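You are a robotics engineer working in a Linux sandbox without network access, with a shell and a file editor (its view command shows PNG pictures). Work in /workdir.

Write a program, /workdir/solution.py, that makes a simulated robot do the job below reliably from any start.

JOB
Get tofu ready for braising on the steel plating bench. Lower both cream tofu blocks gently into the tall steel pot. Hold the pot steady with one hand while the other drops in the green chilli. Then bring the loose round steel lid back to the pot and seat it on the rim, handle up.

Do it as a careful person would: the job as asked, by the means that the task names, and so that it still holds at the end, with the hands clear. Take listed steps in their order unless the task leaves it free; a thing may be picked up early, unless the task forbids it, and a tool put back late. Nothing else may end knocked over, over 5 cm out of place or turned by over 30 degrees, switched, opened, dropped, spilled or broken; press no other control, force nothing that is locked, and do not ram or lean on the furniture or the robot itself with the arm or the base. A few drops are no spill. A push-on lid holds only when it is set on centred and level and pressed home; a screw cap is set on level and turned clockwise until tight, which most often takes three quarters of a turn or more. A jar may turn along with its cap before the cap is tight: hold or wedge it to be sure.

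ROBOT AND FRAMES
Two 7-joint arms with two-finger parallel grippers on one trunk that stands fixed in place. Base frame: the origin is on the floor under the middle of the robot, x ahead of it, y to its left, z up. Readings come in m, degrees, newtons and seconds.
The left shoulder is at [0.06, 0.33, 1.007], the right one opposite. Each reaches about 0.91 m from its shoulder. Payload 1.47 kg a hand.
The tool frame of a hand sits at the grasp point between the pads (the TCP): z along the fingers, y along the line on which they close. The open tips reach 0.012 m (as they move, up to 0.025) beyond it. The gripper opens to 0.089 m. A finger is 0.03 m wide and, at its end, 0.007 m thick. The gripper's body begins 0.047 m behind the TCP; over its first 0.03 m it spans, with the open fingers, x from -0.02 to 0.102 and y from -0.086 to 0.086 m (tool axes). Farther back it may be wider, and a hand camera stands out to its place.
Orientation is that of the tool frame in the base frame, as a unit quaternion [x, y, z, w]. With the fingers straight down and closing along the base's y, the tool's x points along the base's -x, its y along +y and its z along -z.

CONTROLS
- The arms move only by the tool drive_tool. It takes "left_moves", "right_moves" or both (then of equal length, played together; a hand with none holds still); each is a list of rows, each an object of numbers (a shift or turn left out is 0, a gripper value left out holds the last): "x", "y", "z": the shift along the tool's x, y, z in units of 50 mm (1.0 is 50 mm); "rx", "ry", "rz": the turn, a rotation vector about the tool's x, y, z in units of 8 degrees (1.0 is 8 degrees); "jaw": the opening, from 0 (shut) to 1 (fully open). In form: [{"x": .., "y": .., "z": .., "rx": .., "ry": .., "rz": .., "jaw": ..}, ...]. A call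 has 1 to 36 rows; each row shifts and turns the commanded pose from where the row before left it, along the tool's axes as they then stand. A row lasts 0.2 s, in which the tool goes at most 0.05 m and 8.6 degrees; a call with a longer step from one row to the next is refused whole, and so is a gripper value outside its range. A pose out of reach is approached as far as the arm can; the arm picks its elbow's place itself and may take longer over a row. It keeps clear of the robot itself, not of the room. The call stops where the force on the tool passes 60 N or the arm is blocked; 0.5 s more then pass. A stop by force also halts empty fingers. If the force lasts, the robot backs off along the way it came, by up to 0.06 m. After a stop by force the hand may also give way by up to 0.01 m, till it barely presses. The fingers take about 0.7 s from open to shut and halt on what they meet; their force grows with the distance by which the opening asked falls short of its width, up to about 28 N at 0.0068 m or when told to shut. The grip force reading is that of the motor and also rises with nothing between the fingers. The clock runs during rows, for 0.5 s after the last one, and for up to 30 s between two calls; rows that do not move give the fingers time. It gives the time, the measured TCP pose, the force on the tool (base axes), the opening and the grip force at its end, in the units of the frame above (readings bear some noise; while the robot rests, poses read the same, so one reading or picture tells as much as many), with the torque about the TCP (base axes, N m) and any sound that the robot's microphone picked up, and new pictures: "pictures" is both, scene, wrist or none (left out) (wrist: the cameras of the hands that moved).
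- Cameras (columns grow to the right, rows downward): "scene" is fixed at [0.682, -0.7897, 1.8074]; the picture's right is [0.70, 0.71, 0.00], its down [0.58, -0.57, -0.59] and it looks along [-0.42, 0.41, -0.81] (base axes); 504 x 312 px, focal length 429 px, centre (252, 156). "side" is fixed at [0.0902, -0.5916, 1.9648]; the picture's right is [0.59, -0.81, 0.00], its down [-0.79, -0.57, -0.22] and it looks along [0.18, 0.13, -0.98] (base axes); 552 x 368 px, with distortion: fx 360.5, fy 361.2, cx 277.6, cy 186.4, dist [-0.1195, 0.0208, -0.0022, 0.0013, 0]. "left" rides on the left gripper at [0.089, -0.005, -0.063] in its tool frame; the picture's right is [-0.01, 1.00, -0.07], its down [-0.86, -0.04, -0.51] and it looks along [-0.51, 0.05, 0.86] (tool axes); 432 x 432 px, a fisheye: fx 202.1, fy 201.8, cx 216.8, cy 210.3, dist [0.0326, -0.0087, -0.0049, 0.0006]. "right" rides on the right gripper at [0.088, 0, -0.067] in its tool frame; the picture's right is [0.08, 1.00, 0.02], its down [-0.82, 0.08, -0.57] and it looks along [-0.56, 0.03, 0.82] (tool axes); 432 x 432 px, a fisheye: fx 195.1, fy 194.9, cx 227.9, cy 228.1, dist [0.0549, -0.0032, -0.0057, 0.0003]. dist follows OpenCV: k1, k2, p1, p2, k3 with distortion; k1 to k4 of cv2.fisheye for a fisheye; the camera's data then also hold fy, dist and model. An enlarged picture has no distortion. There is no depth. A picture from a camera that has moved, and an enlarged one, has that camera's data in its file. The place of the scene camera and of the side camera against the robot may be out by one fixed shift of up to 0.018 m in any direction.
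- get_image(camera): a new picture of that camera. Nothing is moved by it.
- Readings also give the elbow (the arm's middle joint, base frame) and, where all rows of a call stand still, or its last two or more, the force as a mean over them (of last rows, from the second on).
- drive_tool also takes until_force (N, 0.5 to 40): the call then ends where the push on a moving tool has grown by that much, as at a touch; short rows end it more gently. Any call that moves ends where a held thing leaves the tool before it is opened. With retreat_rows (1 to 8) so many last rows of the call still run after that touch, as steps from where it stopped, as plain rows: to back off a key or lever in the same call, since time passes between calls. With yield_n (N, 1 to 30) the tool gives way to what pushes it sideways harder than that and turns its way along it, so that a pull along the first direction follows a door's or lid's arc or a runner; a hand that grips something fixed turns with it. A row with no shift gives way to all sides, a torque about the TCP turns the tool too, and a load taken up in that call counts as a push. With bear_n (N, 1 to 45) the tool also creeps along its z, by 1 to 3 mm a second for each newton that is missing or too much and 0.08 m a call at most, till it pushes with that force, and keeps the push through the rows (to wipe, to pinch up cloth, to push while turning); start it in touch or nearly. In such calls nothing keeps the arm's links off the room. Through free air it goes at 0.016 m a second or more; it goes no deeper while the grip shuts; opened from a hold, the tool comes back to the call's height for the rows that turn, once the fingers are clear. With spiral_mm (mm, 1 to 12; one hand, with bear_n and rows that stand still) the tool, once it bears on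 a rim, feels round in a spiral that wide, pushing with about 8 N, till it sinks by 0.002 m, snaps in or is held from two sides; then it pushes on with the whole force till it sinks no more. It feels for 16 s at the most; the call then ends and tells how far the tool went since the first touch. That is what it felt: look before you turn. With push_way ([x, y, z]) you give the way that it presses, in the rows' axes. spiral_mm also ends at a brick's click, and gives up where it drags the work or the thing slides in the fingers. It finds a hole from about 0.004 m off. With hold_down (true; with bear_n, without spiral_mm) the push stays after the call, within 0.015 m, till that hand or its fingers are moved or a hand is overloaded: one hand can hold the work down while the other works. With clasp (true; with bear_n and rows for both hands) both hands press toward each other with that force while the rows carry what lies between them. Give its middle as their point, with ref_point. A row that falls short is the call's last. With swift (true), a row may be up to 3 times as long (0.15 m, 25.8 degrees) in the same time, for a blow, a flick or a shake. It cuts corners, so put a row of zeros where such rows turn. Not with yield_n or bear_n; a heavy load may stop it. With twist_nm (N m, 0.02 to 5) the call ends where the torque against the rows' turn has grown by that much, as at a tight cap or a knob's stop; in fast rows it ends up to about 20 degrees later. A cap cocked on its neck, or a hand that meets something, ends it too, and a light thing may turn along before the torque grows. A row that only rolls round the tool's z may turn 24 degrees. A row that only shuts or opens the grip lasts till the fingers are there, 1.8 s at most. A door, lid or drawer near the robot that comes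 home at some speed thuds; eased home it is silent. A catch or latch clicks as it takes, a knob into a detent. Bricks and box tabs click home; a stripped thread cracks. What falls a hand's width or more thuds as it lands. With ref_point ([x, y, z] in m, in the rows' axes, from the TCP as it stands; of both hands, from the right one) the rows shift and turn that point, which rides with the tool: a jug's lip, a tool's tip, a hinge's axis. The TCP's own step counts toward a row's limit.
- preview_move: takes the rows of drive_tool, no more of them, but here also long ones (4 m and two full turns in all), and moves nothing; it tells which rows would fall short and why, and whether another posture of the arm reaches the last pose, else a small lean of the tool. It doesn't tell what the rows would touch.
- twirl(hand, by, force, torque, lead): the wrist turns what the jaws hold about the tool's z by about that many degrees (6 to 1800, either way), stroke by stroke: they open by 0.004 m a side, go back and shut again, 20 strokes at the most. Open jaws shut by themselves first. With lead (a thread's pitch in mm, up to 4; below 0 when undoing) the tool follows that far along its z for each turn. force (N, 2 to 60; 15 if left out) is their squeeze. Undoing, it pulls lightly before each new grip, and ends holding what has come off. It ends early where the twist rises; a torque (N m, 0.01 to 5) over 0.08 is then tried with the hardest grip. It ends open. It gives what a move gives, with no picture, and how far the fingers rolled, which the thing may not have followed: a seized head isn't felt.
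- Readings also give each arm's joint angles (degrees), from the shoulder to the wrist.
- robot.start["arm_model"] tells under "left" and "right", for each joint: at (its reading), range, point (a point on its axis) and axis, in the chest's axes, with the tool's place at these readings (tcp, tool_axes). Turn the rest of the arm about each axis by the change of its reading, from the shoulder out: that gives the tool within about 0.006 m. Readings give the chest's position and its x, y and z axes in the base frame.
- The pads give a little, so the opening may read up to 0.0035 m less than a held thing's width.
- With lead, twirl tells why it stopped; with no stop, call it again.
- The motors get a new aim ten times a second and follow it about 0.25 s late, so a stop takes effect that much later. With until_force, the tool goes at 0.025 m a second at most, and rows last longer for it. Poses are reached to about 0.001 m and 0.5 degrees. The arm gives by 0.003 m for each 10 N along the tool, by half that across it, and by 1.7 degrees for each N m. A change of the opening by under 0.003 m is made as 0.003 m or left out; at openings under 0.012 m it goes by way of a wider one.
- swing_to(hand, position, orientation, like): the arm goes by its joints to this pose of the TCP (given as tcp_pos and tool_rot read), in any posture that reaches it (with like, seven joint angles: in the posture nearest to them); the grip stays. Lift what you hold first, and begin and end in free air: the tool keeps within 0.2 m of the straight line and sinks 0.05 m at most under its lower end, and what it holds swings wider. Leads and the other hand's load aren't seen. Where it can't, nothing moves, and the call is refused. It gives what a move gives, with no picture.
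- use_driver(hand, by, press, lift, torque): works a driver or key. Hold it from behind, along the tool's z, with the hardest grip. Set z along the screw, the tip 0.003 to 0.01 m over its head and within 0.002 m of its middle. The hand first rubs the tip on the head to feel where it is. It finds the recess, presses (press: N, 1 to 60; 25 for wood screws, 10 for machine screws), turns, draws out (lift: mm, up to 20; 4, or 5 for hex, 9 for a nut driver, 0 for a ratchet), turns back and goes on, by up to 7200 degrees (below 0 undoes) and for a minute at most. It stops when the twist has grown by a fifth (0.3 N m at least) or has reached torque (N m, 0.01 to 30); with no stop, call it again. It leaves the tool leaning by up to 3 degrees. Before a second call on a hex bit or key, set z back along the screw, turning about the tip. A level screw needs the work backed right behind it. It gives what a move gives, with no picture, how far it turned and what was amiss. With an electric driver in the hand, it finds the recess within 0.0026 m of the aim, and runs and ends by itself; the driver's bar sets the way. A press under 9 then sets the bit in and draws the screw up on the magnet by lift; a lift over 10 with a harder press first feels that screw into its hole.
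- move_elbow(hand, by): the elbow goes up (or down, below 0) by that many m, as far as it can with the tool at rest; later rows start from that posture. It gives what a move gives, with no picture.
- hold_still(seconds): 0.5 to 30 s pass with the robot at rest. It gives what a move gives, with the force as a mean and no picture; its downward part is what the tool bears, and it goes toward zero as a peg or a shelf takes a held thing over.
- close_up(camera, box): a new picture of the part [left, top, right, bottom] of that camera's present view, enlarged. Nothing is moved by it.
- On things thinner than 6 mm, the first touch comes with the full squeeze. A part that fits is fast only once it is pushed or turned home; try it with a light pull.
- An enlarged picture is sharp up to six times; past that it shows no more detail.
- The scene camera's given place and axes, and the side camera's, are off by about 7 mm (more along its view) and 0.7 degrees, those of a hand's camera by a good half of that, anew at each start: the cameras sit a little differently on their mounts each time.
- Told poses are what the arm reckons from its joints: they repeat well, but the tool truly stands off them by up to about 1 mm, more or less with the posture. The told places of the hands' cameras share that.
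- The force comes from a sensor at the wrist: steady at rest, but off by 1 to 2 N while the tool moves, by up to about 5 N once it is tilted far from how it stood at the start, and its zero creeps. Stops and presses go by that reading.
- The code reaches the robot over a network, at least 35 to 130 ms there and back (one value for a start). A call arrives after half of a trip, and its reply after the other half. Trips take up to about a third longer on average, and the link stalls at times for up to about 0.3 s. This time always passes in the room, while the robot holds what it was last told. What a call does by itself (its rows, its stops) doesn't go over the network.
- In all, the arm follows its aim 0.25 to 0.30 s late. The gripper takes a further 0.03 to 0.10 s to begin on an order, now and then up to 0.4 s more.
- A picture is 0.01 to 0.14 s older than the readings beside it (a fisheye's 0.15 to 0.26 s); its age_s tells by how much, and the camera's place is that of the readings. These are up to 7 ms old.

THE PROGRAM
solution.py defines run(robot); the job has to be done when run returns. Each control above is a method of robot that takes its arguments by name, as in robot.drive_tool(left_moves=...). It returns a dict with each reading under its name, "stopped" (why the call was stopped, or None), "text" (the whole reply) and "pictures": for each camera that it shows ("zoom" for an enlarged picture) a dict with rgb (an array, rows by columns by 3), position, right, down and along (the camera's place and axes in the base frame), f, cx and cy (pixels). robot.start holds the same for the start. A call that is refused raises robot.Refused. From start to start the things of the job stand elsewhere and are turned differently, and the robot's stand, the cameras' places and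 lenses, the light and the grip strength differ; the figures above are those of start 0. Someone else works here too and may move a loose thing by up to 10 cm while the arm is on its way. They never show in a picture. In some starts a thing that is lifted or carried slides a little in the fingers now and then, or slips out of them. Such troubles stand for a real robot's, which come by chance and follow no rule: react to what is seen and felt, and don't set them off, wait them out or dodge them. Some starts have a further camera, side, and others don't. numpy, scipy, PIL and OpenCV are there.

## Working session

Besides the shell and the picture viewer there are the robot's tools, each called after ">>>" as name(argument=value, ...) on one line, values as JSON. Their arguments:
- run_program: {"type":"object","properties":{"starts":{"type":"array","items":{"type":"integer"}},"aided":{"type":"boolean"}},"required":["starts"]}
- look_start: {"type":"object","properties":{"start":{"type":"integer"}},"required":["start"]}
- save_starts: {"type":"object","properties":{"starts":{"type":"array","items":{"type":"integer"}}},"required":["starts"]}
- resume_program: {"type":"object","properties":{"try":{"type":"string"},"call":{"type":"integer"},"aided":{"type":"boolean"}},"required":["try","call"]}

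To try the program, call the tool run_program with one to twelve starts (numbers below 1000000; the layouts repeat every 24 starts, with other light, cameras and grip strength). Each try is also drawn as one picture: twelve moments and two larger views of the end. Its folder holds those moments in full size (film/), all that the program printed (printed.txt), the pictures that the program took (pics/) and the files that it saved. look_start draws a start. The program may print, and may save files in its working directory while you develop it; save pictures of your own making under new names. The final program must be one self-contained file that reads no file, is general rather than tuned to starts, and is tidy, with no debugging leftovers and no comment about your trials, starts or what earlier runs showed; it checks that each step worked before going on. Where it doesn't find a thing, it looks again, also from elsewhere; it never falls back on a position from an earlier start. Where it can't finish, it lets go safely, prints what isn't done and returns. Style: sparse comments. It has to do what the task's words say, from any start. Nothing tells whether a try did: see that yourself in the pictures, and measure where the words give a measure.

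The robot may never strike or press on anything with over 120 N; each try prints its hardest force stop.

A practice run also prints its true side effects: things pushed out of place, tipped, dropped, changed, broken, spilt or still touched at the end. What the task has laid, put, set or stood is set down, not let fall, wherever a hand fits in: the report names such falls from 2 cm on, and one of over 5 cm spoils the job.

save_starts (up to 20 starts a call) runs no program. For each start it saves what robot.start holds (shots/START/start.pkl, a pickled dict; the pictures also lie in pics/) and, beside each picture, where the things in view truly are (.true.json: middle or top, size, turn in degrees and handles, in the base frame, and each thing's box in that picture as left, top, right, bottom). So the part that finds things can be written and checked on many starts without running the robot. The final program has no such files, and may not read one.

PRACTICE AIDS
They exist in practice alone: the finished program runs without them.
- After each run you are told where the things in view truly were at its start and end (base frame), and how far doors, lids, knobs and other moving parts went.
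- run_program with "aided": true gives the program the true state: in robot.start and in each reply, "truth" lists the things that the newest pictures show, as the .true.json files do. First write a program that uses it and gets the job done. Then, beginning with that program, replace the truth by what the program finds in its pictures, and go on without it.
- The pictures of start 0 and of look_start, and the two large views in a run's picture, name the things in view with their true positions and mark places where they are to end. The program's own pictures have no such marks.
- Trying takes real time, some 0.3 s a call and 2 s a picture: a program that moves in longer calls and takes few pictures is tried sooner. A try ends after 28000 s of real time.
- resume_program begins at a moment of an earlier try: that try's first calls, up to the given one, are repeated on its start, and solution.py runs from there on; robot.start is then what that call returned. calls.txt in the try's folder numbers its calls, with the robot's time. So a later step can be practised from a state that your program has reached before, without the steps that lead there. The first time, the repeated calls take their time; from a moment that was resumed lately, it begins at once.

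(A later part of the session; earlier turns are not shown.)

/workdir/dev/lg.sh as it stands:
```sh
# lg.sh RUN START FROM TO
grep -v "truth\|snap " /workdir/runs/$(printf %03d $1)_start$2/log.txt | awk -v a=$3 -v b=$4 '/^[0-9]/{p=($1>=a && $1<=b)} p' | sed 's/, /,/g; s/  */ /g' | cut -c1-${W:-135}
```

```bash
cd /workdir; cat src/76_chilli.py src/90_run.py src/50_arm.py
```

```text
# ---------------------------------------------------------------- the chilli

def chilli_grips(room):
    way, tilt, roll, along = choices([0, 180], [0, 12, 25, 40, -10, -20], [0, 10, -10, 20, -20], np.arange(-0.02, 0.031, 0.01))
    width = 2 * Chilli.RADIUS * room.chilli.scale
    tips = xyz(along, 0, low_tips(tilt, roll, width + 0.01) - 0.001) + 0.02 * np.sin(np.radians(tilt))[:, None] * heading(way)
    cost = 25 * np.abs(along - 0.02) + np.abs(tilt) / 40 + np.abs(roll) / 15
    return grips(room.near, room.chilli, fingertips(tips, pointing_down(way, tilt, roll), width), cost, width, (0.016, 0.008))


def hindrance(room, pot):
    """How much harder the chilli is to take with the pot standing like that; infinite if too much."""
    beside, alone = (supposing(room, other, lambda: next(chilli_grips(room), None)) for other in (pot, None))
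    if not alone:
        return 0
    return beside.cost - alone.cost if beside and beside.cost < alone.cost + 3 else np.inf


def barely_pinched(forces):
    """The chilli doesn't give, and the jaws would crush it a few steps after their first touch."""
    return forces[-1] > (0.5 if max(forces[-4:-2]) > 0.25 else 1.1)


def handle_grips():
    """Poses in the pot's frame that pinch the wire of either handle, and what each costs."""
    x, y, z = Pot.EAR
    wires = np.array([(x, 0, 0), (x, 0.018, 0), (x, -0.018, 0), (0.102, y, 90), (0.102, -y, -90)])
    k, side, slope, skew, flip = choices(np.arange(len(wires)), [0, 180], np.radians([0, 15, 30, 45, 60]),
                                         np.radians([0, 20, -20, 40, -40, 60, -60]), [1, -1])
    out, along = heading(wires[k, 2]), heading(wires[k, 2] + 90)
    c, s = np.cos(slope)[:, None], np.sin(slope)[:, None]
    fingers = np.sin(skew)[:, None] * along - np.cos(skew)[:, None] * (c * out + s * UP)
    closing = flip[:, None] * (c * UP - s * out)
    poses = fingertips(xyz(wires[k, 0], wires[k, 1], z) + 0.013 * fingers,
                       np.stack([np.cross(closing, fingers), closing, fingers], -1), 0.01)
    return frame(R=turn(np.outer(np.radians(side), UP))) @ poses, 0.1 * k + slope / 4 + np.abs(skew) / 2


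def drop_poses(room, pot):
    """Poses with the chilli in the middle of the pot and as deep as the hand fits, the best first."""
    arm = room.near
    yaw, tilt, depth = choices(np.arange(0, 360, 20), [0, 10, 20], np.arange(0.04, 0.091, 0.01))
    R = pointing_down(yaw, tilt)
    middle = (arm.load.min(0) + arm.load.max(0)) / 2
    poses = frame(pot.rim - np.outer(depth, UP) - R @ middle, R)
    walls, obstacles = [OpenPot(**vars(pot))], arm.obstacles(room.pot)
    found = ranked(30 * (0.09 - depth), in_turn(
        lambda some: tight(arm.hand_room(poses[some], 0.028, walls, arm.load), 0.002, 0.006),
        lambda some: arm.penalty(poses[some], 0.028, obstacles, 0.12)))
    return (poses[k] for _, k in found)


def plan_hold(room, pot):
    """The far hand's grips on a handle that leave the near arm its room, the best first."""
    near, far = room.near, room.far
    poses, cost = handle_grips()
    poses[:, :3, 3] += (pot.scale - 1) * poses[:, :3, 3]
    poses = pot.pose @ poses
    wrists = carried(poses, np.outer(Chain.WRIST + np.array([0, 0.03, 0.06]), -UP))
    cost = cost + tight(norm(wrists - near.chain.shoulder).min(1), 0.208, 0.22) / 2
    obstacles = [thing for thing in room.things() if thing is not room.pot] + [OpenPot(**vars(pot))]
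    away = azimuth(pot.foot - near.chain.shoulder)
    obstacles += [near.shape(frame(pot.rim + z * UP, pointing_down(away, 10)), 0.02) for z in (-0.06, 0.06)]
    found = ranked(cost, in_turn(lambda some: far.penalty(poses[some], 0.03, obstacles, 0),
                                 lambda some: far.penalty(poses[some] @ frame(-0.06 * UP), 0.03, obstacles) / 2))
    return ((total, poses[k]) for total, k in found)


def holding_place(room):
    """The nearest pose to which the pot can be slid, with a handle in the far hand's reach and the chilli free."""
    near, far, pot = room.near, room.far, room.pot
    spots, spot_costs = pot_spots(room)
    k, swing = choices(np.arange(len(spots)), np.arange(-75, 76, 25))
    ears = spots[k, None] + Pot.EAR[0] * heading(pot.yaw + swing[:, None] + [-25, 0, 25, 155, 180, 205]) + Pot.EAR[2] * UP
    cost = (spot_costs[k] + np.abs(swing) / 100 + tight(room.chilli.distance(spots[k]), 0.1, 0.18)
            + tight(0.9 - norm(ears - far.chain.shoulder).min(1), 0, 0.15) + tight(room.bench.distance(ears).min(1), 0.01, 0.04)
            + tight(rod_distance(near.chain.shoulder, far.chain.shoulder, spots[k] + 0.15 * UP), 0.08, 0.2)
            + tight(norm(ears - near.chain.shoulder).min(1), 0.11, 0.15))
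    places = [replace(pot, foot=spots[k[i]], yaw=pot.yaw + swing[i]) for i in range(len(k))]
    found = ranked(cost, in_turn(lambda some: [next(plan_hold(room, places[i]), [np.inf])[0] / 3 for i in some],
                                 lambda some: [hindrance(room, places[i]) for i in some]), 4)
    return places[few(found, 1, "hold the pot")[0][1]].pose


def hold_pot(room):
    """Grips a handle with the far hand, while the near hand waits beside the pot and watches it."""
    far, pot = room.far, room.pot
    for _ in range(3):
        room.locate(pot, azimuth(far.chain.shoulder - pot.foot) - 40 * far.chain.outward)
        poses = [pose for _, pose in few(plan_hold(room, pot), 5, "hold the pot")]
        pose = poses[far.travel(*[pose @ frame(-0.06 * UP) for pose in poses], gap=0.03)]
        if room.agrees(pot, room.snap(pot.rim, 0.17)[1:], 0.7):
            blocked = far.feel(pose, 3) and far.miss(pose) > 0.008
            far.jaw(0.03 * blocked)
            if blocked or not far.grips_something():
                raise Trouble("the fingers missed the pot's handle")
            return
        far.withdraw(0.03)
    raise Trouble("the pot keeps moving")


def drop_in(room):
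    near, far, pot = room.near, room.far, room.pot
    poses = few(drop_poses(room, pot), 8, "reach into the pot")
    pose = poses[near.travel(*[over_rim(room, pose) for pose in poses])]
    near.check_grip()
    near.feel(pose, 2)
    if carried(near.pose, near.load)[:, 2].max() > pot.rim[2] - 0.01 or not far.grips_something():
        raise Trouble("the chilli doesn't go into the held pot")
    let_go(near, 0.028, pot.rim[2] + 0.06 - near.pose[2, 3])
    far.withdraw(0.03)


def chilli_into_pot(room):
    near, pot, chilli = room.near, room.pot, room.chilli
    holds = 0

    def green(view):
        return view.green(level_grid(pot.place(0.02 * UP), 0.07, 0.001)).sum() > 60

    for _ in range(12):
        with recovering(room):
            if landed_in_pot(room, chilli, green):
                room.chilli = None
                return restore(room, pot, slide_pot, 0.018)
            room.locate(chilli)
            if holds > 2 or next(plan_hold(room, pot), [np.inf])[0] > 5 or hindrance(room, pot) == np.inf:
                holds = 0
                slide_pot(room, holding_place(room))
                room.locate(pot)
            else:
                grip, = few(chilli_grips(room), 1, "take the chilli")
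                pick(room, chilli, grip, np.arange(grip.width + 0.002, 0.006, -0.0004), barely_pinched)
                lift(near)
                holds += 1
                hold_pot(room)
                drop_in(room)
    raise Trouble("every try went wrong")


def run(robot):
    room = Room(robot)
    steps = [("both tofu blocks into the pot", tofu_into_pot),
             ("the chilli into the held pot", chilli_into_pot),
             ("the lid onto the pot", lid_onto_pot)]
    try:
        room.survey()
        while steps:
            steps[0][1](room)
            steps.pop(0)
    except (Trouble, robot.Refused) as trouble:
        print(f"Stopped, since {trouble}. Not done: {'; '.join(name for name, _ in steps)}.")
    clear_hands(room)
    with contextlib.suppress(Trouble):
        room.near.park()

# ---------------------------------------------------------------- moving an arm

class Arm:
    """One arm: where it may go among the things of the room, and going there."""

    def __init__(self, room, name):
        self.room, self.name = room, name
        self.chain = Chain(room.robot.start, name)
        self.held, self.load, self.origin, self.other = {}, None, None, None
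        self.failed = []

    def read(self, key):
        return np.array(self.room.latest[f"{self.name}_{key}"], float)

    @property
    def pose(self):
        return frame(self.read("tcp_pos"), Rotation.from_quat(self.read("tool_rot")).as_matrix())

    @property
    def joints(self):
        return np.radians(self.read("joint angles"))

    @property
    def gap(self):
        return float(np.clip(self.read("finger_gap"), 0, 0.089))

    def take(self, *things):
        self.held = {thing: inv(self.pose) @ thing.pose for thing in things}
        self.load = carried(inv(self.pose), np.vstack([thing.body() for thing in things]))

    def leave(self):
        """Notes that what the hand held now lies below it."""
        for thing, relative in self.held.items():
            now = self.pose @ relative
            thing.foot, thing.yaw = at_height(now[:3, 3], self.room.height), azimuth(now[:3, 0])
        self.held, self.load = {}, None

    def weight(self):
        self.room.call("hold_still", seconds=1)
        return -self.read("ft_force")[2]

    def grips_something(self):
        return self.gap > 0.002 and self.read("finger_force") > 0.45

    def check_grip(self):
        if not self.grips_something() and not (self.room.chilli in self.held and self.room.chilli_in_hand()):
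            self.leave()
            raise Dropped(f"the {self.name} hand is empty")

    def shape(self, pose=None, gap=None):
        if pose is None:
            return ArmShape(self.pose, self.gap, self.chain.balls(self.joints[None])[0])
        return ArmShape(pose, gap, self.chain.balls(self.chain.solve(pose[None])[0])[0])

    def obstacles(self, *skip):
        return [thing for thing in self.room.things() if thing not in skip] + [self.other.shape()]

    def hand_room(self, poses, gap, obstacles, load=None):
        """The least distance of the hand and its load from the obstacles and the bench, at each pose."""
        local = hand_points(round(gap, 3))
        points = carried(poses, local if load is None else np.vstack([local, load]))
        room = np.min([norm(points[..., :2] - self.chain.shoulder[:2]) - 0.09, norm(points[..., :2]) - 0.06], axis=0)
        for thing in obstacles:
            near = thing.distance(carried(poses, -0.08 * UP[None]))[:, 0] < (0.2 if load is None else 0.35)
            room[near] = np.minimum(room[near], thing.distance(points[near]))
        slim = np.r_[local[:, 2] > -0.02, np.ones(points.shape[1] - len(local), bool)]
        return (np.minimum(room, points[..., 2] - self.room.height + 0.02 * slim) - 0.002 * ~slim).min(1)

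    def arm_room(self, q, obstacles):
        centres = self.chain.balls(q)[:, :-4]
        room = [thing.distance(centres) for thing in obstacles] + [centres[..., 2] - self.room.height]
        return (np.min(room, axis=0) - Chain.BALLS[:-4]).min(1)

    def penalty(self, poses, gap, obstacles, lift=0.05, load=None):
        """How awkward each pose is, together with the pose that much above it."""
        def posture(some, by):
            q, miss = self.chain.solve(raised(poses[some], by))
            return (self.chain.strain(q, miss) + tight(self.arm_room(q, obstacles), 0.008, 0.04)) / 2

        again = sum((norm((poses - pose)[:, :3, 3]) < 0.07) & (np.abs(poses - pose).max((1, 2)) < 0.15) for pose in self.failed)
        return again + in_turn(lambda some: tight(self.hand_room(poses[some], gap, obstacles, load), 0.002, 0.02),
                               lambda some: posture(some, 0), lambda some: posture(some, lift))(np.arange(len(poses)))

    def route(self, start, joints, goal, gap, step=0.045, obstacles=None):
        """Poses, one for each row, that lead up, across and down to goal."""
        centre, obstacles = at_height(self.chain.shoulder, 0), obstacles or self.obstacles()
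        a, b = start[:3, 3] - centre, goal[:3, 3] - centre
        change = Rotation.from_matrix(goal[:3, :3] @ start[:3, :3].T).as_quat()
        short = wrap(2 * np.arctan2(change[2], change[3]), 2 * np.pi)
        ends = self.hand_room(np.stack([start, goal]), gap, obstacles, self.load) - 0.003
        tops = np.r_[max(a[2], b[2]) + np.arange(0, 0.33, 0.04), (a[2] + b[2]) / 2, min(a[2], b[2])]
        shapes = [(0, 1, 0.02), (0.2, 1, 0.02), (0, 0.8, 0.02), (0.3, 0.7, 0.015), (0, 1, 0.008), (0.4, 0.6, 0.008)]
        for (first, last, margin), top, spin in itertools.product(shapes, tops, [short, short - np.copysign(2 * np.pi, short)]):
            lean = rotvec(start[:3, :3].T @ turn(-spin * UP) @ goal[:3, :3])
            share, z, need = [], [], []
            for s0, s1, z0, z1, room in [(0, first, a[2], top, ends[0]), (first, last, top, top, margin),
                                         (last, 1, top, b[2], ends[1])]:
                n = int(np.ceil(max(np.hypot((s1 - s0) * 1.1 * norm((b - a)[:2]), z1 - z0) / step,
                                    (s1 - s0) * np.degrees(np.hypot(spin, norm(lean))) / 7.5)))
                share, z = np.r_[share, np.linspace(s0, s1, n + 1)[1:]], np.r_[z, np.linspace(z0, z1, n + 1)[1:]]
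                need += [min(room, margin)] * n
            radius = norm(a[:2]) + share * (norm(b[:2]) - norm(a[:2]))
            way = heading(azimuth(a) + share * wrap(azimuth(b) - azimuth(a)))
            path = frame(centre + radius[:, None] * way + np.outer(z, UP),
                         turn(np.outer(share * spin, UP)) @ start[:3, :3] @ turn(np.outer(share, lean)))
            if (self.hand_room(path, gap, obstacles, self.load) < need).any():
                continue
            q = self.chain.track(joints, path)
            if q is not None and self.arm_room(q, obstacles).min() > 0:
                return path
        return None

    def follow(self, path, gap=None, **options):
        """Drives through the poses; True if a touch ended it."""
        rows, last = [], self.pose
        for pose in path:
            step = inv(last) @ pose
            twist = rotvec(step[:3, :3])
            n = int(max(norm(step[:3, 3]) / 0.049, np.degrees(norm(twist)) / 8.4)) + 1
            for i in range(n):
                values = np.r_[step[:3, 3] @ turn(twist * i / n) / 0.05, np.degrees(twist) / 8] / n
                rows.append(dict(zip(("x", "y", "z", "rx", "ry", "rz"), values.tolist())))
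            last = pose
        if gap is not None:
            rows[0]["jaw"] = min(gap / 0.089, 1)
        for first in range(0, len(rows), 36):
            stopped = self.room.call("drive_tool", **{f"{self.name}_moves": rows[first:first + 36]}, **options)["stopped"]
            if stopped and "left the tool" in stopped:
                self.leave()
                raise Dropped(f"the {self.name} hand lost what it held")
            if stopped and "as was asked" not in stopped:
                raise Trouble(stopped)
            if stopped:
                return True
        return False

    def miss(self, goal):
        step = inv(self.pose) @ goal
        return norm(step[:3, 3]) + 0.1 * norm(rotvec(step[:3, :3]))

    def move(self, goal, step=0.03, **options):
        """Goes straight to goal; True if a touch ended it."""
        touched = self.follow(straight(self.pose, goal, step), **options)
        if not touched and self.miss(goal) > 0.015:
            raise Trouble(f"the {self.name} arm fell short")
        return touched

    def feel(self, goal, force):
        """Creeps toward goal; True if something pushes back before it gets there."""
        rest = self.read("ft_force")
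        for _ in range(5):
            if not self.move(goal, 0.004, until_force=force):
                return False
            if norm(self.read("ft_force") - rest) > 0.6 * force:
                break
        return True

    def jaw(self, *gaps):
        self.room.call("drive_tool", **{f"{self.name}_moves": [{"jaw": min(gap / 0.089, 1)} for gap in gaps]})

    def squeeze(self, gaps, enough):
        """Tries each gap until the forces felt so far are enough. The fingers make no small steps, so they open before each."""
        forces = [0, 0]
        for gap in gaps:
            self.jaw(*[min(self.gap, gap + 0.002) + 0.0045] * 4, gap)
            forces.append(self.read("finger_force"))
            if enough(forces):
                return

    def swing(self, goal, joints=None):
        """Goes by the joints, as a rule into the posture with the elbow up; only for free air."""
        like = np.degrees(self.chain.solve(goal[None])[0][0] if joints is None else joints)
        try:
            self.room.call("swing_to", hand=self.name, position=goal[:3, 3].tolist(), like=like.tolist(),
                           orientation=Rotation.from_matrix(goal[:3, :3]).as_quat().tolist())
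        except self.room.robot.Refused:
            return False
        return self.miss(goal) < 0.01

    def raise_elbow(self):
        """The plans count on a high elbow, but the arm lets it sink on its way."""
        postures = np.vstack([self.chain.solve(self.pose[None])[0], self.joints])
        planned, now = self.chain.forward(postures)[1][:, 3, 2]
        if planned - now > 0.03:
            with contextlib.suppress(self.room.robot.Refused):
                self.room.call("move_elbow", hand=self.name, by=float(planned - now))

    def travel(self, *goals, gap=None, step=None):
        """Goes to the first of the goals to which there is a way, and gives its number."""
        step = step or (0.025 if self.held else 0.045)
        if self.miss(goals[0]) < 0.002:
            self.follow(goals[:1], gap)
            return 0
        for attempt in range(2):
            for k, goal in enumerate(goals):
                path = self.route(self.pose, self.joints, goal, max(self.gap, gap or 0), step)
                if path is not None:
                    self.follow(path, gap)
                    if self is self.room.near:
                        self.raise_elbow()
                    if self.miss(goal) < 0.008:
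                        return k
            if self.held or attempt:
                break
            self.unwind(goals[0])
        self.failed += goals
        raise Blocked(f"the {self.name} arm found no way")

    def high_poses(self, near):
        """Poses in free air above near, the most alike first."""
        inward, upright = choices(np.arange(0, 0.3, 0.04), [0, 0.5, 1])
        way = unit(at_height(near[:3, 3] - self.chain.shoulder, 0))
        poses = frame(at_height(near[:3, 3], self.room.height + 0.36) - np.outer(inward, way),
                      turn(np.outer(upright, np.cross(near[:3, 2], -UP))) @ near[:3, :3])
        found = ranked(5 * inward + upright / 2, lambda some: self.penalty(poses[some], self.gap, self.obstacles(), 0))
        return [poses[k] for _, k in found]

    def unwind(self, goal):
        """Rises into free air and there takes a posture from which goal is easy to reach."""
        here = self.pose
        top = self.room.height + 0.36
        if here[2, 3] < top - 0.03:
            lifts = raised(here, np.arange(0.02, top - here[2, 3], 0.02)[:, None])
            self.follow([*lifts[self.chain.solve(lifts)[1] < 0.001], *self.high_poses(here)[:1]] or lifts)
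        if self.pose[2, 3] < top - 0.08:
            return
        for pose in self.high_poses(goal)[:10]:
            back = self.chain.track(self.chain.solve(goal[None])[0][0], straight(goal, pose, 0.02))
            if back is not None and self.route(pose, back[-1], goal, self.gap) is not None and self.swing(pose, back[-1]):
                return

    @property
    def rest(self):
        return frame(self.chain.shoulder + [0.27, 0, 0.24], pointing_down(10 * self.chain.outward))

    def park(self):
        if self.miss(self.rest) > 0.01 and not (self.pose[2, 3] > self.room.height + 0.33 and self.swing(self.rest)):
            self.travel(self.rest)

    def withdraw(self, opening):
        self.jaw(opening)
        self.move(self.pose @ frame(-0.06 * UP), 0.015)
        self.park()
```

```bash
cd /workdir; W=400 bash dev/lg.sh 157 429 224 252 | cut -c1-260; ls runs/157_start429 runs/157_start429/film; ls runs | grep "^157"
```

```text
224 483s hold_pot/locate/inspect/look/travel r[0.2541,-0.7058,1.1346] F[0.4,1.2,-0.2] g17.2/2.1 q[-115,-1,45,89,11,101,-132] 
 find pot [ 0.3213 -0.5646 0.8293] y118 =0.48 | [ 0.3279 -0.6837 0.8293] y95 =0.22
 fit tongs [ 0.6567 -0.7561 0.8293] y172 =1.56 d [-0.8 0.5 0. ] s1.000
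228 492s hold_pot/travel l[0.2733,-0.3828,0.9912] F[-3.3,2.8,-1.6] g30.0/0.1 q[26,59,68,105,15,-36,29] 
 fit pot [ 0.3212 -0.5647 0.8293] y118 =0.47 d [-0.1 -0.1 0. ] s1.000
232 497s hold_pot/feel/move l[0.2811,-0.4411,0.9762] F[-3.5,2.8,-1.7] g30.0/0.0 q[38,64,62,87,16,-30,27] 
233 498s hold_pot/jaw l[0.2813,-0.441,0.9773] F[-3.6,2.9,-1.7] g9.0/24.2 q[38,64,62,87,16,-30,27] 
 NOROUTE
234 507s drop_in/travel r[0.2929,-0.5642,1.159] F[0.5,0.3,0.1] g17.2/1.3 q[-81,-29,24,109,11,97,-58] 
235 508s drop_in/travel r[0.2929,-0.5642,1.1591] F[0.4,0.2,0.1] g17.2/1.2 q[-81,-29,24,109,11,97,-58] 
236 509s drop_in/travel r[0.2929,-0.5642,1.159] F[0.3,0.2,0.0] g17.2/1.7 q[-81,-29,24,109,11,97,-57] 
237 510s drop_in/travel r[0.2929,-0.5642,1.159] F[0.4,0.2,-0.1] g17.2/1.7 q[-81,-29,24,109,11,97,-57] 
238 511s drop_in/travel r[0.2929,-0.5642,1.159] F[0.4,0.2,-0.1] g17.2/1.6 q[-81,-29,24,109,11,97,-57] 
239 511s drop_in/travel r[0.2938,-0.565,1.1588] F[0.3,0.4,0.2] g17.2/1.2 q[-80,-28,24,109,11,97,-59] 
240 512s drop_in/travel r[0.2937,-0.565,1.1588] F[0.3,0.4,0.2] g17.2/2.0 q[-80,-28,24,109,11,97,-59] 
!!! Trying again,since the right arm found no way.
241 514s recovering/clear_hands/withdraw/jaw l[0.2813,-0.4411,0.9773] F[-3.4,2.8,-1.8] g45.2/0.2 q[38,64,62,87,16,-30,27] 
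242 515s recovering/clear_hands/withdraw/move l[0.2738,-0.3831,0.9919] F[-3.1,2.3,-1.6] g45.2/0.1 q[26,59,68,105,14,-36,30] 
243 522s recovering/clear_hands/withdraw/park/travel l[0.329,0.3301,1.2462] F[0.1,-0.3,0.1] g45.2/0.0 q[-118,37,150,94,-19,118,38] 
244 528s recovering/clear_hands/set_down/travel r[0.6061,-0.5645,0.8988] F[0.4,0.9,0.1] g17.2/1.6 q[-61,33,43,93,-14,60,106] 
245 532s recovering/clear_hands/set_down/feel/move r[0.6071,-0.5655,0.8577] F[0.3,0.9,-0.1] g17.2/1.7 q[-59,36,40,95,-16,54,107] TOUCH
246 533s recovering/clear_hands/set_down/feel/move r[0.6069,-0.5656,0.8567] F[0.3,1.0,0.5] g17.2/1.4 q[-59,36,40,95,-16,54,106] TOUCH
247 534s recovering/clear_hands/set_down/feel/move r[0.6068,-0.5657,0.8568] F[-0.3,0.9,0.8] g17.2/1.3 q[-59,36,40,95,-15,54,106] TOUCH
248 535s recovering/clear_hands/set_down/let_go/jaw r[0.6067,-0.5656,0.8567] F[0.4,1.1,-0.2] g32.8/0.0 q[-59,36,40,95,-15,54,106] 
249 536s recovering/clear_hands/set_down/let_go/move r[0.6068,-0.5657,0.9169] F[0.3,0.8,-0.1] g32.8/0.0 q[-60,32,42,91,-12,61,105] 
250 537s recovering/clear_hands/let_go/jaw r[0.6067,-0.5658,0.9169] F[0.3,0.7,0.1] g36.7/0.1 q[-60,32,42,91,-12,62,105] 
251 539s recovering/clear_hands/let_go/move r[0.6072,-0.5654,1.0586] F[0.4,0.8,0.3] g36.7/0.0 q[-56,28,42,71,-9,83,105] 
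252 542s locate/inspect/look/travel r[0.6224,-0.5252,1.0632] F[-0.3,-0.1,0.7] g36.7/0.1 q[-35,32,36,62,-32,96,111] 
 find chilli [ 0.5977 -0.583 0.8293] y59 =1.94 | [ 0.7286 -0.5318 0.8293] y224 =0.69
 fit tongs [ 0.6561 -0.7541 0.8293] y173 =1.74 d [-1.4 2.6 0. ] s1.000
runs/157_start429:
calls.txt
film
film.png
log.txt
pics
printed.txt
rec.pkl
solution.py

runs/157_start429/film:
00_0s.png
01_35s.png
02_117s.png
03_175s.png
04_226s.png
05_285s.png
06_423s.png
07_528s.png
08_653s.png
09_810s.png
10_1124s.png
11_1287s.png
157_start412
157_start424
157_start425
157_start426
157_start427
157_start428
157_start429
157_start430
157_start431
157_start432
157_start433
157_start434
```

```bash
cd /workdir; cat src/15_hand.py src/70_grips.py src/71_pot.py; cat dev/t_420.py
```

```text
# ---------------------------------------------------------------- the robot's shape

def tip_reach(gap):
    """How far the fingertips stand beyond the TCP at this opening."""
    return np.sqrt(0.055**2 - (gap / 2 - 0.009)**2) - 0.030


def hand_boxes(gap):
    """The hand as boxes in tool axes: pads, fingers, knuckles, body, then camera and fittings."""
    g, tip = gap / 2, tip_reach(gap)
    knuckle = 0.057 + 0.35 * gap
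    boxes = []
    for side in (1, -1):
        for x, y, z in [(0.016, (g, g + 0.007), (tip - 0.042, tip)),
                        (0.010, (g, g + 0.015), (tip - 0.056, tip - 0.008)),
                        (0.014, (g, knuckle), (-0.090, tip - 0.050))]:
            y = sorted(side * np.array(y))
            boxes.append(([-x, y[0], z[0]], [x, y[1], z[1]]))
    boxes += [([-0.034, -0.054, -0.160], [0.034, 0.054, -0.048]),
              ([0.072, -0.021, -0.108], [0.113, 0.021, -0.062]),
              ([0.034, -0.008, -0.142], [0.098, 0.008, -0.100]),
              ([-0.059, -0.022, -0.127], [-0.034, 0.022, -0.084]),
              ([-0.042, -0.057, -0.185], [0.042, 0.042, -0.160])]
    return np.array(boxes)


@functools.lru_cache(maxsize=None)
def hand_points(gap):
    points = []
    for low, high in hand_boxes(gap):
        counts = np.maximum(np.round((high - low) / (0.009 if high[2] > 0 else 0.022)).astype(int) + 1, 2)
        grid = np.stack(choices(*map(np.linspace, low, high, counts)), -1)
        points.append(grid[box_distance(grid, low, high) > -1e-6])
    return np.vstack(points)


def box_distance(points, low, high):
    d = np.maximum(low - points, points - high)
    return norm(np.maximum(d, 0)) + np.minimum(d.max(-1), 0)


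class Chain:
    """An arm's joints, for many postures at once."""
    STRETCH, WRIST = 0.649, 0.247
    BALLS = np.array([0.045] * 3 + [0.05] * 2 + [0.055] * 6 + [0.07] * 7)

    def __init__(self, start, hand):
        model = start["arm_model"][hand]
        chest, axes = np.array(start["chest position"]), np.array(start["chest axes"])
        self.at, (self.low, self.high) = np.radians(model["at"]), np.radians(model["range"]).T
        self.points, self.axes = chest + np.array(model["point"]) @ axes, unit(np.array(model["axis"]) @ axes)
        self.tool = frame(chest + np.array(model["tcp"]) @ axes, turn(rotvec((np.array(model["tool_axes"]) @ axes).T)))
        self.shoulder = self.points[0]
        self.outward = np.sign(self.shoulder[1])

    def forward(self, q):
        T, points, axes = np.tile(np.eye(4), (len(q), 1, 1)), [], []
        for point, axis, angle in zip(self.points, self.axes, (q - self.at).T):
            points.append(T[:, :3, :3] @ point + T[:, :3, 3])
            axes.append(T[:, :3, :3] @ axis)
            R = turn(np.outer(angle, axis))
            T = T @ frame(point - R @ point, R)
        return T @ self.tool, np.stack(points, 1), np.stack(axes, 1)

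    def improve(self, q, poses, pull=0.0):
        """One step toward the poses; pull draws the elbow up. Also gives the miss before the step."""
        T, points, axes = self.forward(q)
        miss = np.c_[poses[:, :3, 3] - T[:, :3, 3], 0.25 * rotvec(poses[:, :3, :3] @ T[:, :3, :3].swapaxes(1, 2))]
        Jt = np.concatenate([np.cross(axes, T[:, None, :3, 3] - points), 0.25 * axes], axis=2)
        J, drift = Jt.swapaxes(1, 2), (-pull * q * [0, 0, 0.6, 0, 0.1, 0, 0])[..., None]
        step = (drift + Jt @ np.linalg.solve(J @ Jt + 1e-4 * np.eye(6), miss[..., None] - J @ drift))[..., 0]
        return q + step * np.minimum(1, 0.4 / (np.abs(step).max(1, keepdims=True) + 1e-9)), norm(miss)

    def solve(self, poses):
        """Postures with the elbow up for these poses, and by how much each misses."""
        q = np.tile([0, 0.1, 0, 1.4, 0, 1.3, 0], (len(poses), 1))
        q[:, 0] = np.radians(azimuth(poses[:, :3, 3] - 0.25 * poses[:, :3, 2] - self.shoulder)) * self.axes[0, 2]
        T, _, axes = self.forward(q)
        q[:, 6] = (rotvec(poses[:, :3, :3] @ T[:, :3, :3].swapaxes(1, 2)) * axes[:, 6]).sum(1)
        for i in range(23):
            q, miss = self.improve(q, poses, i < 16)
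            q[:, 6] = wrap(q[:, 6], 2 * np.pi)
        return q, miss

    def track(self, q, path):
        """The postures along a path that begins at q, or None if the arm can't follow it."""
        postures = [q[None]]
        for pose in path[:, None]:
            q = postures[-1]
            for _ in range(6):
                q, miss = self.improve(q, pose)
                if miss < 0.001:
                    break
            if miss > 0.001 or (q < self.low + 0.03).any() or (q > self.high - 0.03).any():
                return None
            postures.append(q)
        return np.vstack(postures[1:])

    def strain(self, q, miss):
        """0 for an easy posture, more near a limit, infinite where the arm can't."""
        slack = np.degrees(np.minimum(q - self.low, self.high - q).min(1))
        spare = self.STRETCH - norm(self.forward(q)[1][:, 5] - self.shoulder)
        cramp = np.clip(np.abs(q[:, 4]) - 1.0, 0, None)
        return np.where(miss < 0.001, tight(slack, 4, 35) / 2 + tight(spare, 0.004, 0.04) / 2 + cramp, np.inf)

    def balls(self, q):
        """Centres of the balls that cover wrist, forearm, upper arm and column."""
        T, points, axes = self.forward(q)
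        shoulder, elbow, wrist = points[:, 0], points[:, 3], points[:, 5]
        out = 0.04 * self.outward * axes[:, 5]
        centres = [T[:, :3, 3] - d * T[:, :3, 2] for d in (0.19, 0.23, 0.27)] + [wrist, wrist + out]
        centres += [elbow + t * (wrist - elbow) + side for t in (0.25, 0.5, 0.75) for side in (0, out)]
        centres += [shoulder + t * (elbow - shoulder) for t in (0.33, 0.66, 1)]
        centres += [shoulder + s * 0.03 * axes[:, 1] for s in (1, -1)] + [shoulder - d * UP for d in (0.08, 0.16)]
        return np.stack(centres, 1)


def tight(room, least, ample):
    """A penalty that is 0 with ample room, 2 with the least that will do, and infinite below that."""
    return np.where(room >= least, 2 * np.clip((ample - room) / (ample - least), 0, 1)**2, np.inf)


@dataclass
class ArmShape:
    """An arm as an obstacle for the other one, with the margin that the robot keeps."""
    pose: np.ndarray
    gap: float
    centres: np.ndarray
    BALLS = Chain.BALLS + np.repeat([0, 0.025, 0.01], [5, 9, 4])

    def distance(self, points):
        local = carried(inv(self.pose), points)
        parts = [box_distance(local, low, high) for low, high in hand_boxes(self.gap)]
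        parts += [norm(points - centre) - radius for centre, radius in zip(self.centres, self.BALLS)]
        return np.min(parts, axis=0) - 0.015


# ---------------------------------------------------------------- picking and placing

@dataclass
class Grip:
    cost: float
    pose: np.ndarray
    width: float
    opening: float


def fingertips(tips, R, width):
    return frame(tips - tip_reach(width) * R[..., 2], R)


def low_tips(tilt, roll=0.0, opening=0.0):
    """The height of the fingertips' middle at which their lowest corner just clears the bench."""
    return 0.003 + 0.016 * np.abs(np.sin(np.radians(tilt))) + (opening / 2 + 0.007) * np.abs(np.sin(np.radians(roll)))


def grips(arm, thing, poses, cost, width, slacks=(0.014, 0.007)):
    """The grips that fit, the best first. The poses are in the thing's frame."""
    poses, obstacles = thing.pose @ poses, arm.obstacles(thing)
    cost = cost + tight(arm.hand_room(poses, width, obstacles), 0.002, 0.012)

    def with_slack(slack):
        found = ranked(cost + 80 * (slacks[0] - slack), lambda some: arm.penalty(poses[some], width + slack, obstacles))
        return (Grip(total, poses[k], width, width + slack) for total, k in found)

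    return heapq.merge(*map(with_slack, slacks), key=lambda grip: grip.cost)


def pick(room, thing, grip, gaps=None, enough=lambda forces: forces[-1] > 3.3):
    """Takes hold of a thing after a last look; softly, if there are gaps to try."""
    arm = room.near
    arm.origin = grip
    arm.travel(raised(grip.pose, 0.06), gap=grip.opening)
    wide, zoom = room.snap(grip.pose[:3, 3], 0.09)
    if not room.agrees(thing, [zoom], 0.6) or room.glance(wide, thing):
        raise Trouble(f"the {thing.NAME} or something near it has moved")
    arm.move(raised(grip.pose, 0.035))
    if arm.feel(grip.pose, 4) and arm.miss(grip.pose) > 0.005:
        raise Trouble(f"the fingers met something above the {thing.NAME}")
    if gaps is None:
        arm.jaw(0.0)
    else:
        arm.squeeze(gaps, enough)
    if not arm.grips_something():
        arm.jaw(grip.opening)
        raise Trouble(f"the fingers missed the {thing.NAME}")
    arm.take(thing)


def lift(arm):
    arm.move(raised(arm.pose, 0.045), 0.012)
    arm.check_grip()


def let_go(arm, opening, rise=0.06):
    arm.leave()
    arm.jaw(opening)
    arm.move(raised(arm.pose, rise), 0.02)


def set_down(arm, poses, opening, force=1.5):
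    """Puts the load down at the first of the poses that the arm gets to, and gives its number."""
    k = arm.travel(*[raised(pose, 0.04) for pose in poses])
    arm.check_grip()
    arm.feel(raised(poses[k], -0.008), force)
    let_go(arm, opening)
    return k


def clear_hands(room):
    """Takes the far hand away, and puts back what the near one holds."""
    near, far = room.near, room.far
    with contextlib.suppress(Trouble):
        if far.miss(far.rest) > 0.01:
            far.withdraw(0.045)
    with contextlib.suppress(Trouble):
        if near.held:
            set_down(near, [near.origin.pose], near.origin.opening)
    with contextlib.suppress(Trouble):
        if not near.held and near.pose[2, 3] < room.height + 0.22:
            let_go(near, near.gap + 0.004, room.height + 0.23 - near.pose[2, 3])


@contextlib.contextmanager
def recovering(room):
    try:
        yield
    except Hopeless:
        raise
    except Trouble as trouble:
        print(f"Trying again, since {trouble}.")
        clear_hands(room)
        if room.near.origin:
            room.near.failed.append(room.near.origin.pose)


def restore(room, thing, bring, within):
    """Brings a thing that had to be moved back to its place."""
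    home = room.homes.get(thing)
    if home is None:
        return
    for _ in range(4):
        with recovering(room):
            room.locate(thing)
            if norm(thing.body() - carried(home, thing.local(thing.body()))).mean() < within:
                return
            bring(room, home)
    print(f"Not done: putting the {thing.NAME} back.")


def over_rim(room, pose):
    return raised(pose, room.pot.rim[2] + 0.025 - carried(pose, room.near.load)[:, 2].min())


def hover_over_pot(room, plan):
    """Brings the load over the rim above one of the planned poses, looking until the pot is surely below."""
    arm, pot = room.near, room.pot
    for _ in range(4):
        poses, before = plan(), pot.foot
        hovers = [over_rim(room, pose) for pose in poses]
        k = arm.travel(*hovers)
        arm.check_grip()
        if not room.spot(pot, room.snap(pot.rim, 0.2), 0.13):
            room.locate(pot)
        elif norm(pot.foot - before) < 0.012:
            arm.move(frame(pot.foot - before) @ hovers[k])
            return frame(pot.foot - before) @ poses[k]
    raise Trouble("the pot keeps moving")


def landed_in_pot(room, thing, shown):
    """Whether a thing that left the hand over the pot is in it: shown by a picture, or else nowhere around it."""
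    pot = room.pot
    if norm(thing.foot - pot.foot) > Pot.RADIUS + 0.02:
        return False
    room.locate(pot)
    if shown(room.snap(pot.foot, 0.1)[1]):
        return True
    try:
        room.locate(thing)
    except Lost:
        return True
    return False


# ---------------------------------------------------------------- shifting the pot

def pot_spots(room):
    """Places to which the pot can be slid in a straight line, and what each costs."""
    pot = room.pot
    spots = room.spots(pot.foot, 0.3, 0.07, [pot])
    ways = np.linspace(pot.foot, spots, 8)
    room_on_way = np.min([thing.distance(ways) for thing in room.things() if thing is not pot], axis=0)
    spots = spots[room_on_way.min(0) > min(0.095, room_on_way[0, 0] - 0.003)]
    return spots, 6 * norm(spots - pot.foot) + tight(room.bench.room(spots), 0.07, 0.095)


def slide_pot(room, target):
    """Draws the pot over the bench by its rim."""
    arm, pot = room.near, room.pot
    yaw, side, tilt = choices(np.arange(0, 360, 15), [90, -90], [0, 15])
    tips = pot.scale * (Pot.RADIUS - 0.002) * heading(yaw) + (pot.scale * Pot.HEIGHT - 0.028) * UP
    poses = fingertips(tips, pointing_down(yaw + side, tilt), 0.006)
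    cost = np.abs(wrap(yaw + pot.yaw - azimuth(target[:3, 3] - pot.foot), 180)) / 60 + tilt / 40
    cost += arm.penalty(target @ poses, 0.03, arm.obstacles(pot))
    grip, = few(grips(arm, pot, poses, cost, 0.006, (0.024,)), 1, "take the pot")
    path = straight(pot.pose, target, 0.004) @ inv(pot.pose) @ grip.pose
    pick(room, pot, grip)
    room.homes.setdefault(pot, pot.pose)
    try:
        arm.follow(path, until_force=20)
    finally:
        let_go(arm, grip.opening)


def supposing(room, pot, plan):
    """What a plan would be with the pot standing like that."""
    real, room.pot = room.pot, pot
    try:
        return plan()
    finally:
        room.pot = real


def make_way(room, thing, plan, limit):
    """Slides the pot away from a thing, if that makes a plan for it cheaper than limit. A plan begins with its cost."""
    pot, tried, found = room.pot, [room.pot.foot], []
    spots, cost = pot_spots(room)
    for k in np.argsort(cost - 4 * norm(spots - thing.foot)):
        if len(found) < 3 and len(tried) < 9 and norm(spots[k] - tried).min() > 0.045:
            tried.append(spots[k])
            there = supposing(room, replace(pot, foot=spots[k]), plan)
            if there and there[0] < limit:
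                found.append((there[0] + 3 * cost[k], k))
    if found:
        slide_pot(room, replace(pot, foot=spots[min(found)[1]]).pose)
        room.locate(pot)
    return bool(found)
import mock
from mock import *
from PIL import Image
R=pickle.load(open('/workdir/runs/156_start420/rec.pkl','rb')); R2=pickle.load(open('/workdir/runs/156_start419/rec.pkl','rb'))
k=[i for i,s in enumerate(R['snaps']) if 'strip/pick' in s['where']]; print(k)
o=Image.new('RGB',(380*4,380))
for j,(r,n) in enumerate([(R,k[0]+2),(R2,12),(R2,23),(R2,24)]): o.paste(Image.fromarray(r['snaps'][n]['pics'][1]['rgb']).resize((380,380)),(380*j,0))
o.save('/workdir/v/a.png')
room=world(12); s=R['snaps'][k[0]+2]; vars(room.bench).update(R['bench']); room.height=s['height']; room.blocks=[]
for n,d in s['things']:
    t=getattr(common,n)(**d)
    if n=='Block': room.blocks.append(t)
    else: setattr(room,n.lower(),t)
b=room.blocks[0]; _,side,entry,_=skewer(room.tongs,b); print(room.tongs,b,side,entry)
gs=list(itertools.islice(tongs_grips(room,side,entry),6)); print([round(g.cost,1) for g in gs])
for g in gs[:3]: p=plan_strip(room,b,g); print(p and p[0])
s0=R['snaps'][k[0]]; room.near.failed.append(raised(s0['tool'],-0.06))
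for g in itertools.islice(tongs_grips(room,side,entry),14):
    t=time.time(); p=plan_strip(room,b,g); h=inv(room.tongs.pose)@g.pose; print(round(g.cost,2),'x%.3f tilt%.0f'%(h[0,3],np.degrees(np.arcsin(h[2,0]))),g.opening,p and round(p[0],1),'%.1fs'%(time.time()-t))
```

```bash
cd /workdir; sed -n '234,241p' runs/157_start429/calls.txt | cut -c1-400; grep -n "hold_pot/jaw\|drop_in\|NOROUTE\|hold_pot/feel\|slide_pot/ " runs/157_start429/log.txt | cut -c1-330 | head -60
```

```text
234 507.1 s drive_tool
235 507.9 s drive_tool
236 508.8 s drive_tool
237 509.7 s drive_tool
238 510.6 s drive_tool
239 511.4 s drive_tool
240 512.3 s drive_tool
241 513.5 s drive_tool
251:232 497s hold_pot/feel/move l[0.2811, -0.4411, 0.9762] F[-3.5, 2.8, -1.7] g30.0/0.0 q[38, 64, 62, 87, 16, -30, 27] 
252:233 498s hold_pot/jaw l[0.2813, -0.441, 0.9773] F[-3.6, 2.9, -1.7] g9.0/24.2 q[38, 64, 62, 87, 16, -30, 27] 
253:   NOROUTE
254:234 507s drop_in/travel r[0.2929, -0.5642, 1.159] F[0.5, 0.3, 0.1] g17.2/1.3 q[-81, -29, 24, 109, 11, 97, -58] 
255:235 508s drop_in/travel r[0.2929, -0.5642, 1.1591] F[0.4, 0.2, 0.1] g17.2/1.2 q[-81, -29, 24, 109, 11, 97, -58] 
256:236 509s drop_in/travel r[0.2929, -0.5642, 1.159] F[0.3, 0.2, 0.0] g17.2/1.7 q[-81, -29, 24, 109, 11, 97, -57] 
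257:237 510s drop_in/travel r[0.2929, -0.5642, 1.159] F[0.4, 0.2, -0.1] g17.2/1.7 q[-81, -29, 24, 109, 11, 97, -57] 
258:238 511s drop_in/travel r[0.2929, -0.5642, 1.159] F[0.4, 0.2, -0.1] g17.2/1.6 q[-81, -29, 24, 109, 11, 97, -57] 
259:239 511s drop_in/travel r[0.2938, -0.565, 1.1588] F[0.3, 0.4, 0.2] g17.2/1.2 q[-80, -28, 24, 109, 11, 97, -59] 
260:240 512s drop_in/travel r[0.2937, -0.565, 1.1588] F[0.3, 0.4, 0.2] g17.2/2.0 q[-80, -28, 24, 109, 11, 97, -59] 
295:276 588s hold_pot/feel/move l[0.2814, -0.441, 0.9766] F[-3.1, 2.6, -1.7] g30.4/0.0 q[-80, -46, 144, 79, 145, 25, -30] 
296:277 589s hold_pot/jaw l[0.2813, -0.4409, 0.9762] F[-3.2, 2.7, -1.6] g9.0/24.8 q[-80, -46, 144, 79, 145, 25, -30] 
297:   NOROUTE
298:278 601s drop_in/travel r[0.3153, -0.5704, 1.2741] F[0.1, -0.6, 0.4] g17.5/0.7 q[-130, -36, 54, 75, 13, 116, 67] 
299:279 602s drop_in/travel r[0.3154, -0.5705, 1.2743] F[0.2, -0.6, 0.4] g17.5/1.4 q[-130, -36, 55, 75, 13, 116, 67] 
300:280 603s drop_in/travel/raise_elbow r[0.3154, -0.5705, 1.2743] F[0.2, -0.5, 0.5] g17.5/0.8 q[-130, -36, 55, 75, 13, 116, 67] 
301:   NOROUTE
302:   NOROUTE
303:   NOROUTE
304:   NOROUTE
305:   NOROUTE
306:   NOROUTE
310:   NOROUTE
311:   NOROUTE
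312:   NOROUTE
313:   NOROUTE
314:   NOROUTE
315:   NOROUTE
316:   NOROUTE
352:322 720s hold_pot/feel/move l[0.28, -0.4271, 0.9814] F[-3.5, 2.7, -1.7] g30.4/0.1 q[-79, -43, 144, 84, 145, 26, -32] 
353:323 722s hold_pot/jaw l[0.2802, -0.4269, 0.9797] F[-3.5, 3.3, -1.7] g9.0/24.8 q[-79, -43, 144, 84, 145, 26, -32] the arm was blocked (arm near the other arm)
354:324 727s drop_in/travel r[0.2974, -0.6353, 1.1331] F[0.2, 0.8, 0.6] g16.8/1.3 q[-122, -37, 44, 111, 31, 92, -53] 
355:325 728s drop_in/travel/raise_elbow r[0.2972, -0.6356, 1.1333] F[0.1, 0.7, 0.4] g16.8/0.9 q[-122, -37, 44, 111, 31, 92, -53] 
356:   NOROUTE
357:   NOROUTE
358:   NOROUTE
359:   NOROUTE
360:   NOROUTE
361:   NOROUTE
362:   NOROUTE
419:383 866s hold_pot/feel/move l[0.2793, -0.4402, 0.9778] F[-3.5, 3.1, -1.6] g29.6/0.1 q[-81, -46, 146, 79, 144, 25, -30] 
420:384 868s hold_pot/jaw l[0.2794, -0.4402, 0.9764] F[-3.4, 3.1, -3.4] g9.0/24.8 q[-81, -46, 146, 79, 144, 25, -30] 
421:   NOROUTE
422:   NOROUTE
423:385 882s drop_in/travel r[0.3117, -0.5717, 1.276] F[0.4, 0.2, 0.1] g17.5/1.0 q[-127, -33, 56, 74, 9, 116, 70] 
424:386 883s drop_in/travel r[0.3119, -0.5717, 1.2762] F[0.3, 0.1, 0.1] g17.5/1.5 q[-127, -33, 56, 74, 9, 116, 70] 
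425:387 884s drop_in/travel/raise_elbow r[0.3118, -0.5718, 1.2762] F[0.3, 0.2, 0.1] g17.5/1.0 q[-127, -33, 56, 74, 9, 116, 70] 
426:   NOROUTE
427:   NOROUTE
428:   NOROUTE
429:   NOROUTE
430:   NOROUTE
465:424 978s hold_pot/feel/move l[0.2753, -0.4154, 0.9827] F[-3.6, 2.8, -1.6] g30.4/0.1 q[-68, -46, 129, 89, 147, 31, -24] 
499:460 1055s hold_pot/feel/move l[0.279, -0.4173, 0.9837] F[-3.5, 3.0, -1.9] g30.4/0.1 q[-61, -56, 115, 90, 148, 38, -11] 
556:516 1162s hold_pot/feel/move l[0.274, -0.4172, 0.9822] F[-3.4, 2.8, -1.5] g30.4/0.1 q[-64, -51, 122, 89, 147, 35, -17] 
607:569 1264s hold_pot/feel/move l[0.278, -0.44, 0.9762] F[-3.3, 2.9, -1.8] g30.4/0.0 q[44, 56, 44, 89, 0, -29, 57] 
608:570 1265s hold_pot/jaw l[0.2781, -0.4402, 0.9772] F[-3.0, 2.4, 0.5] g9.0/24.6 q[44, 56, 44, 89, 0, -29, 57] 
609:571 1268s drop_in/travel r[0.2909, -0.5733, 1.0655] F[0.2, 0.5, -0.2] g11.7/1.0 q[-43, -28, -2, 127, -1, 80, -65] 
610:572 1273s drop_in/feel/move r[0.2912, -0.5739, 0.9898] F[0.1, 0.6, 0.0] g11.7/1.8 q[-42, -27, -3, 139, -1, 67, -64] 
611:573 1274s drop_in/let_go/jaw r[0.2913, -0.5739, 0.9899] F[0.4, 0.5, 0.2] g27.7/0.1 q[-42, -27, -3, 138, -1, 68, -64] 
```

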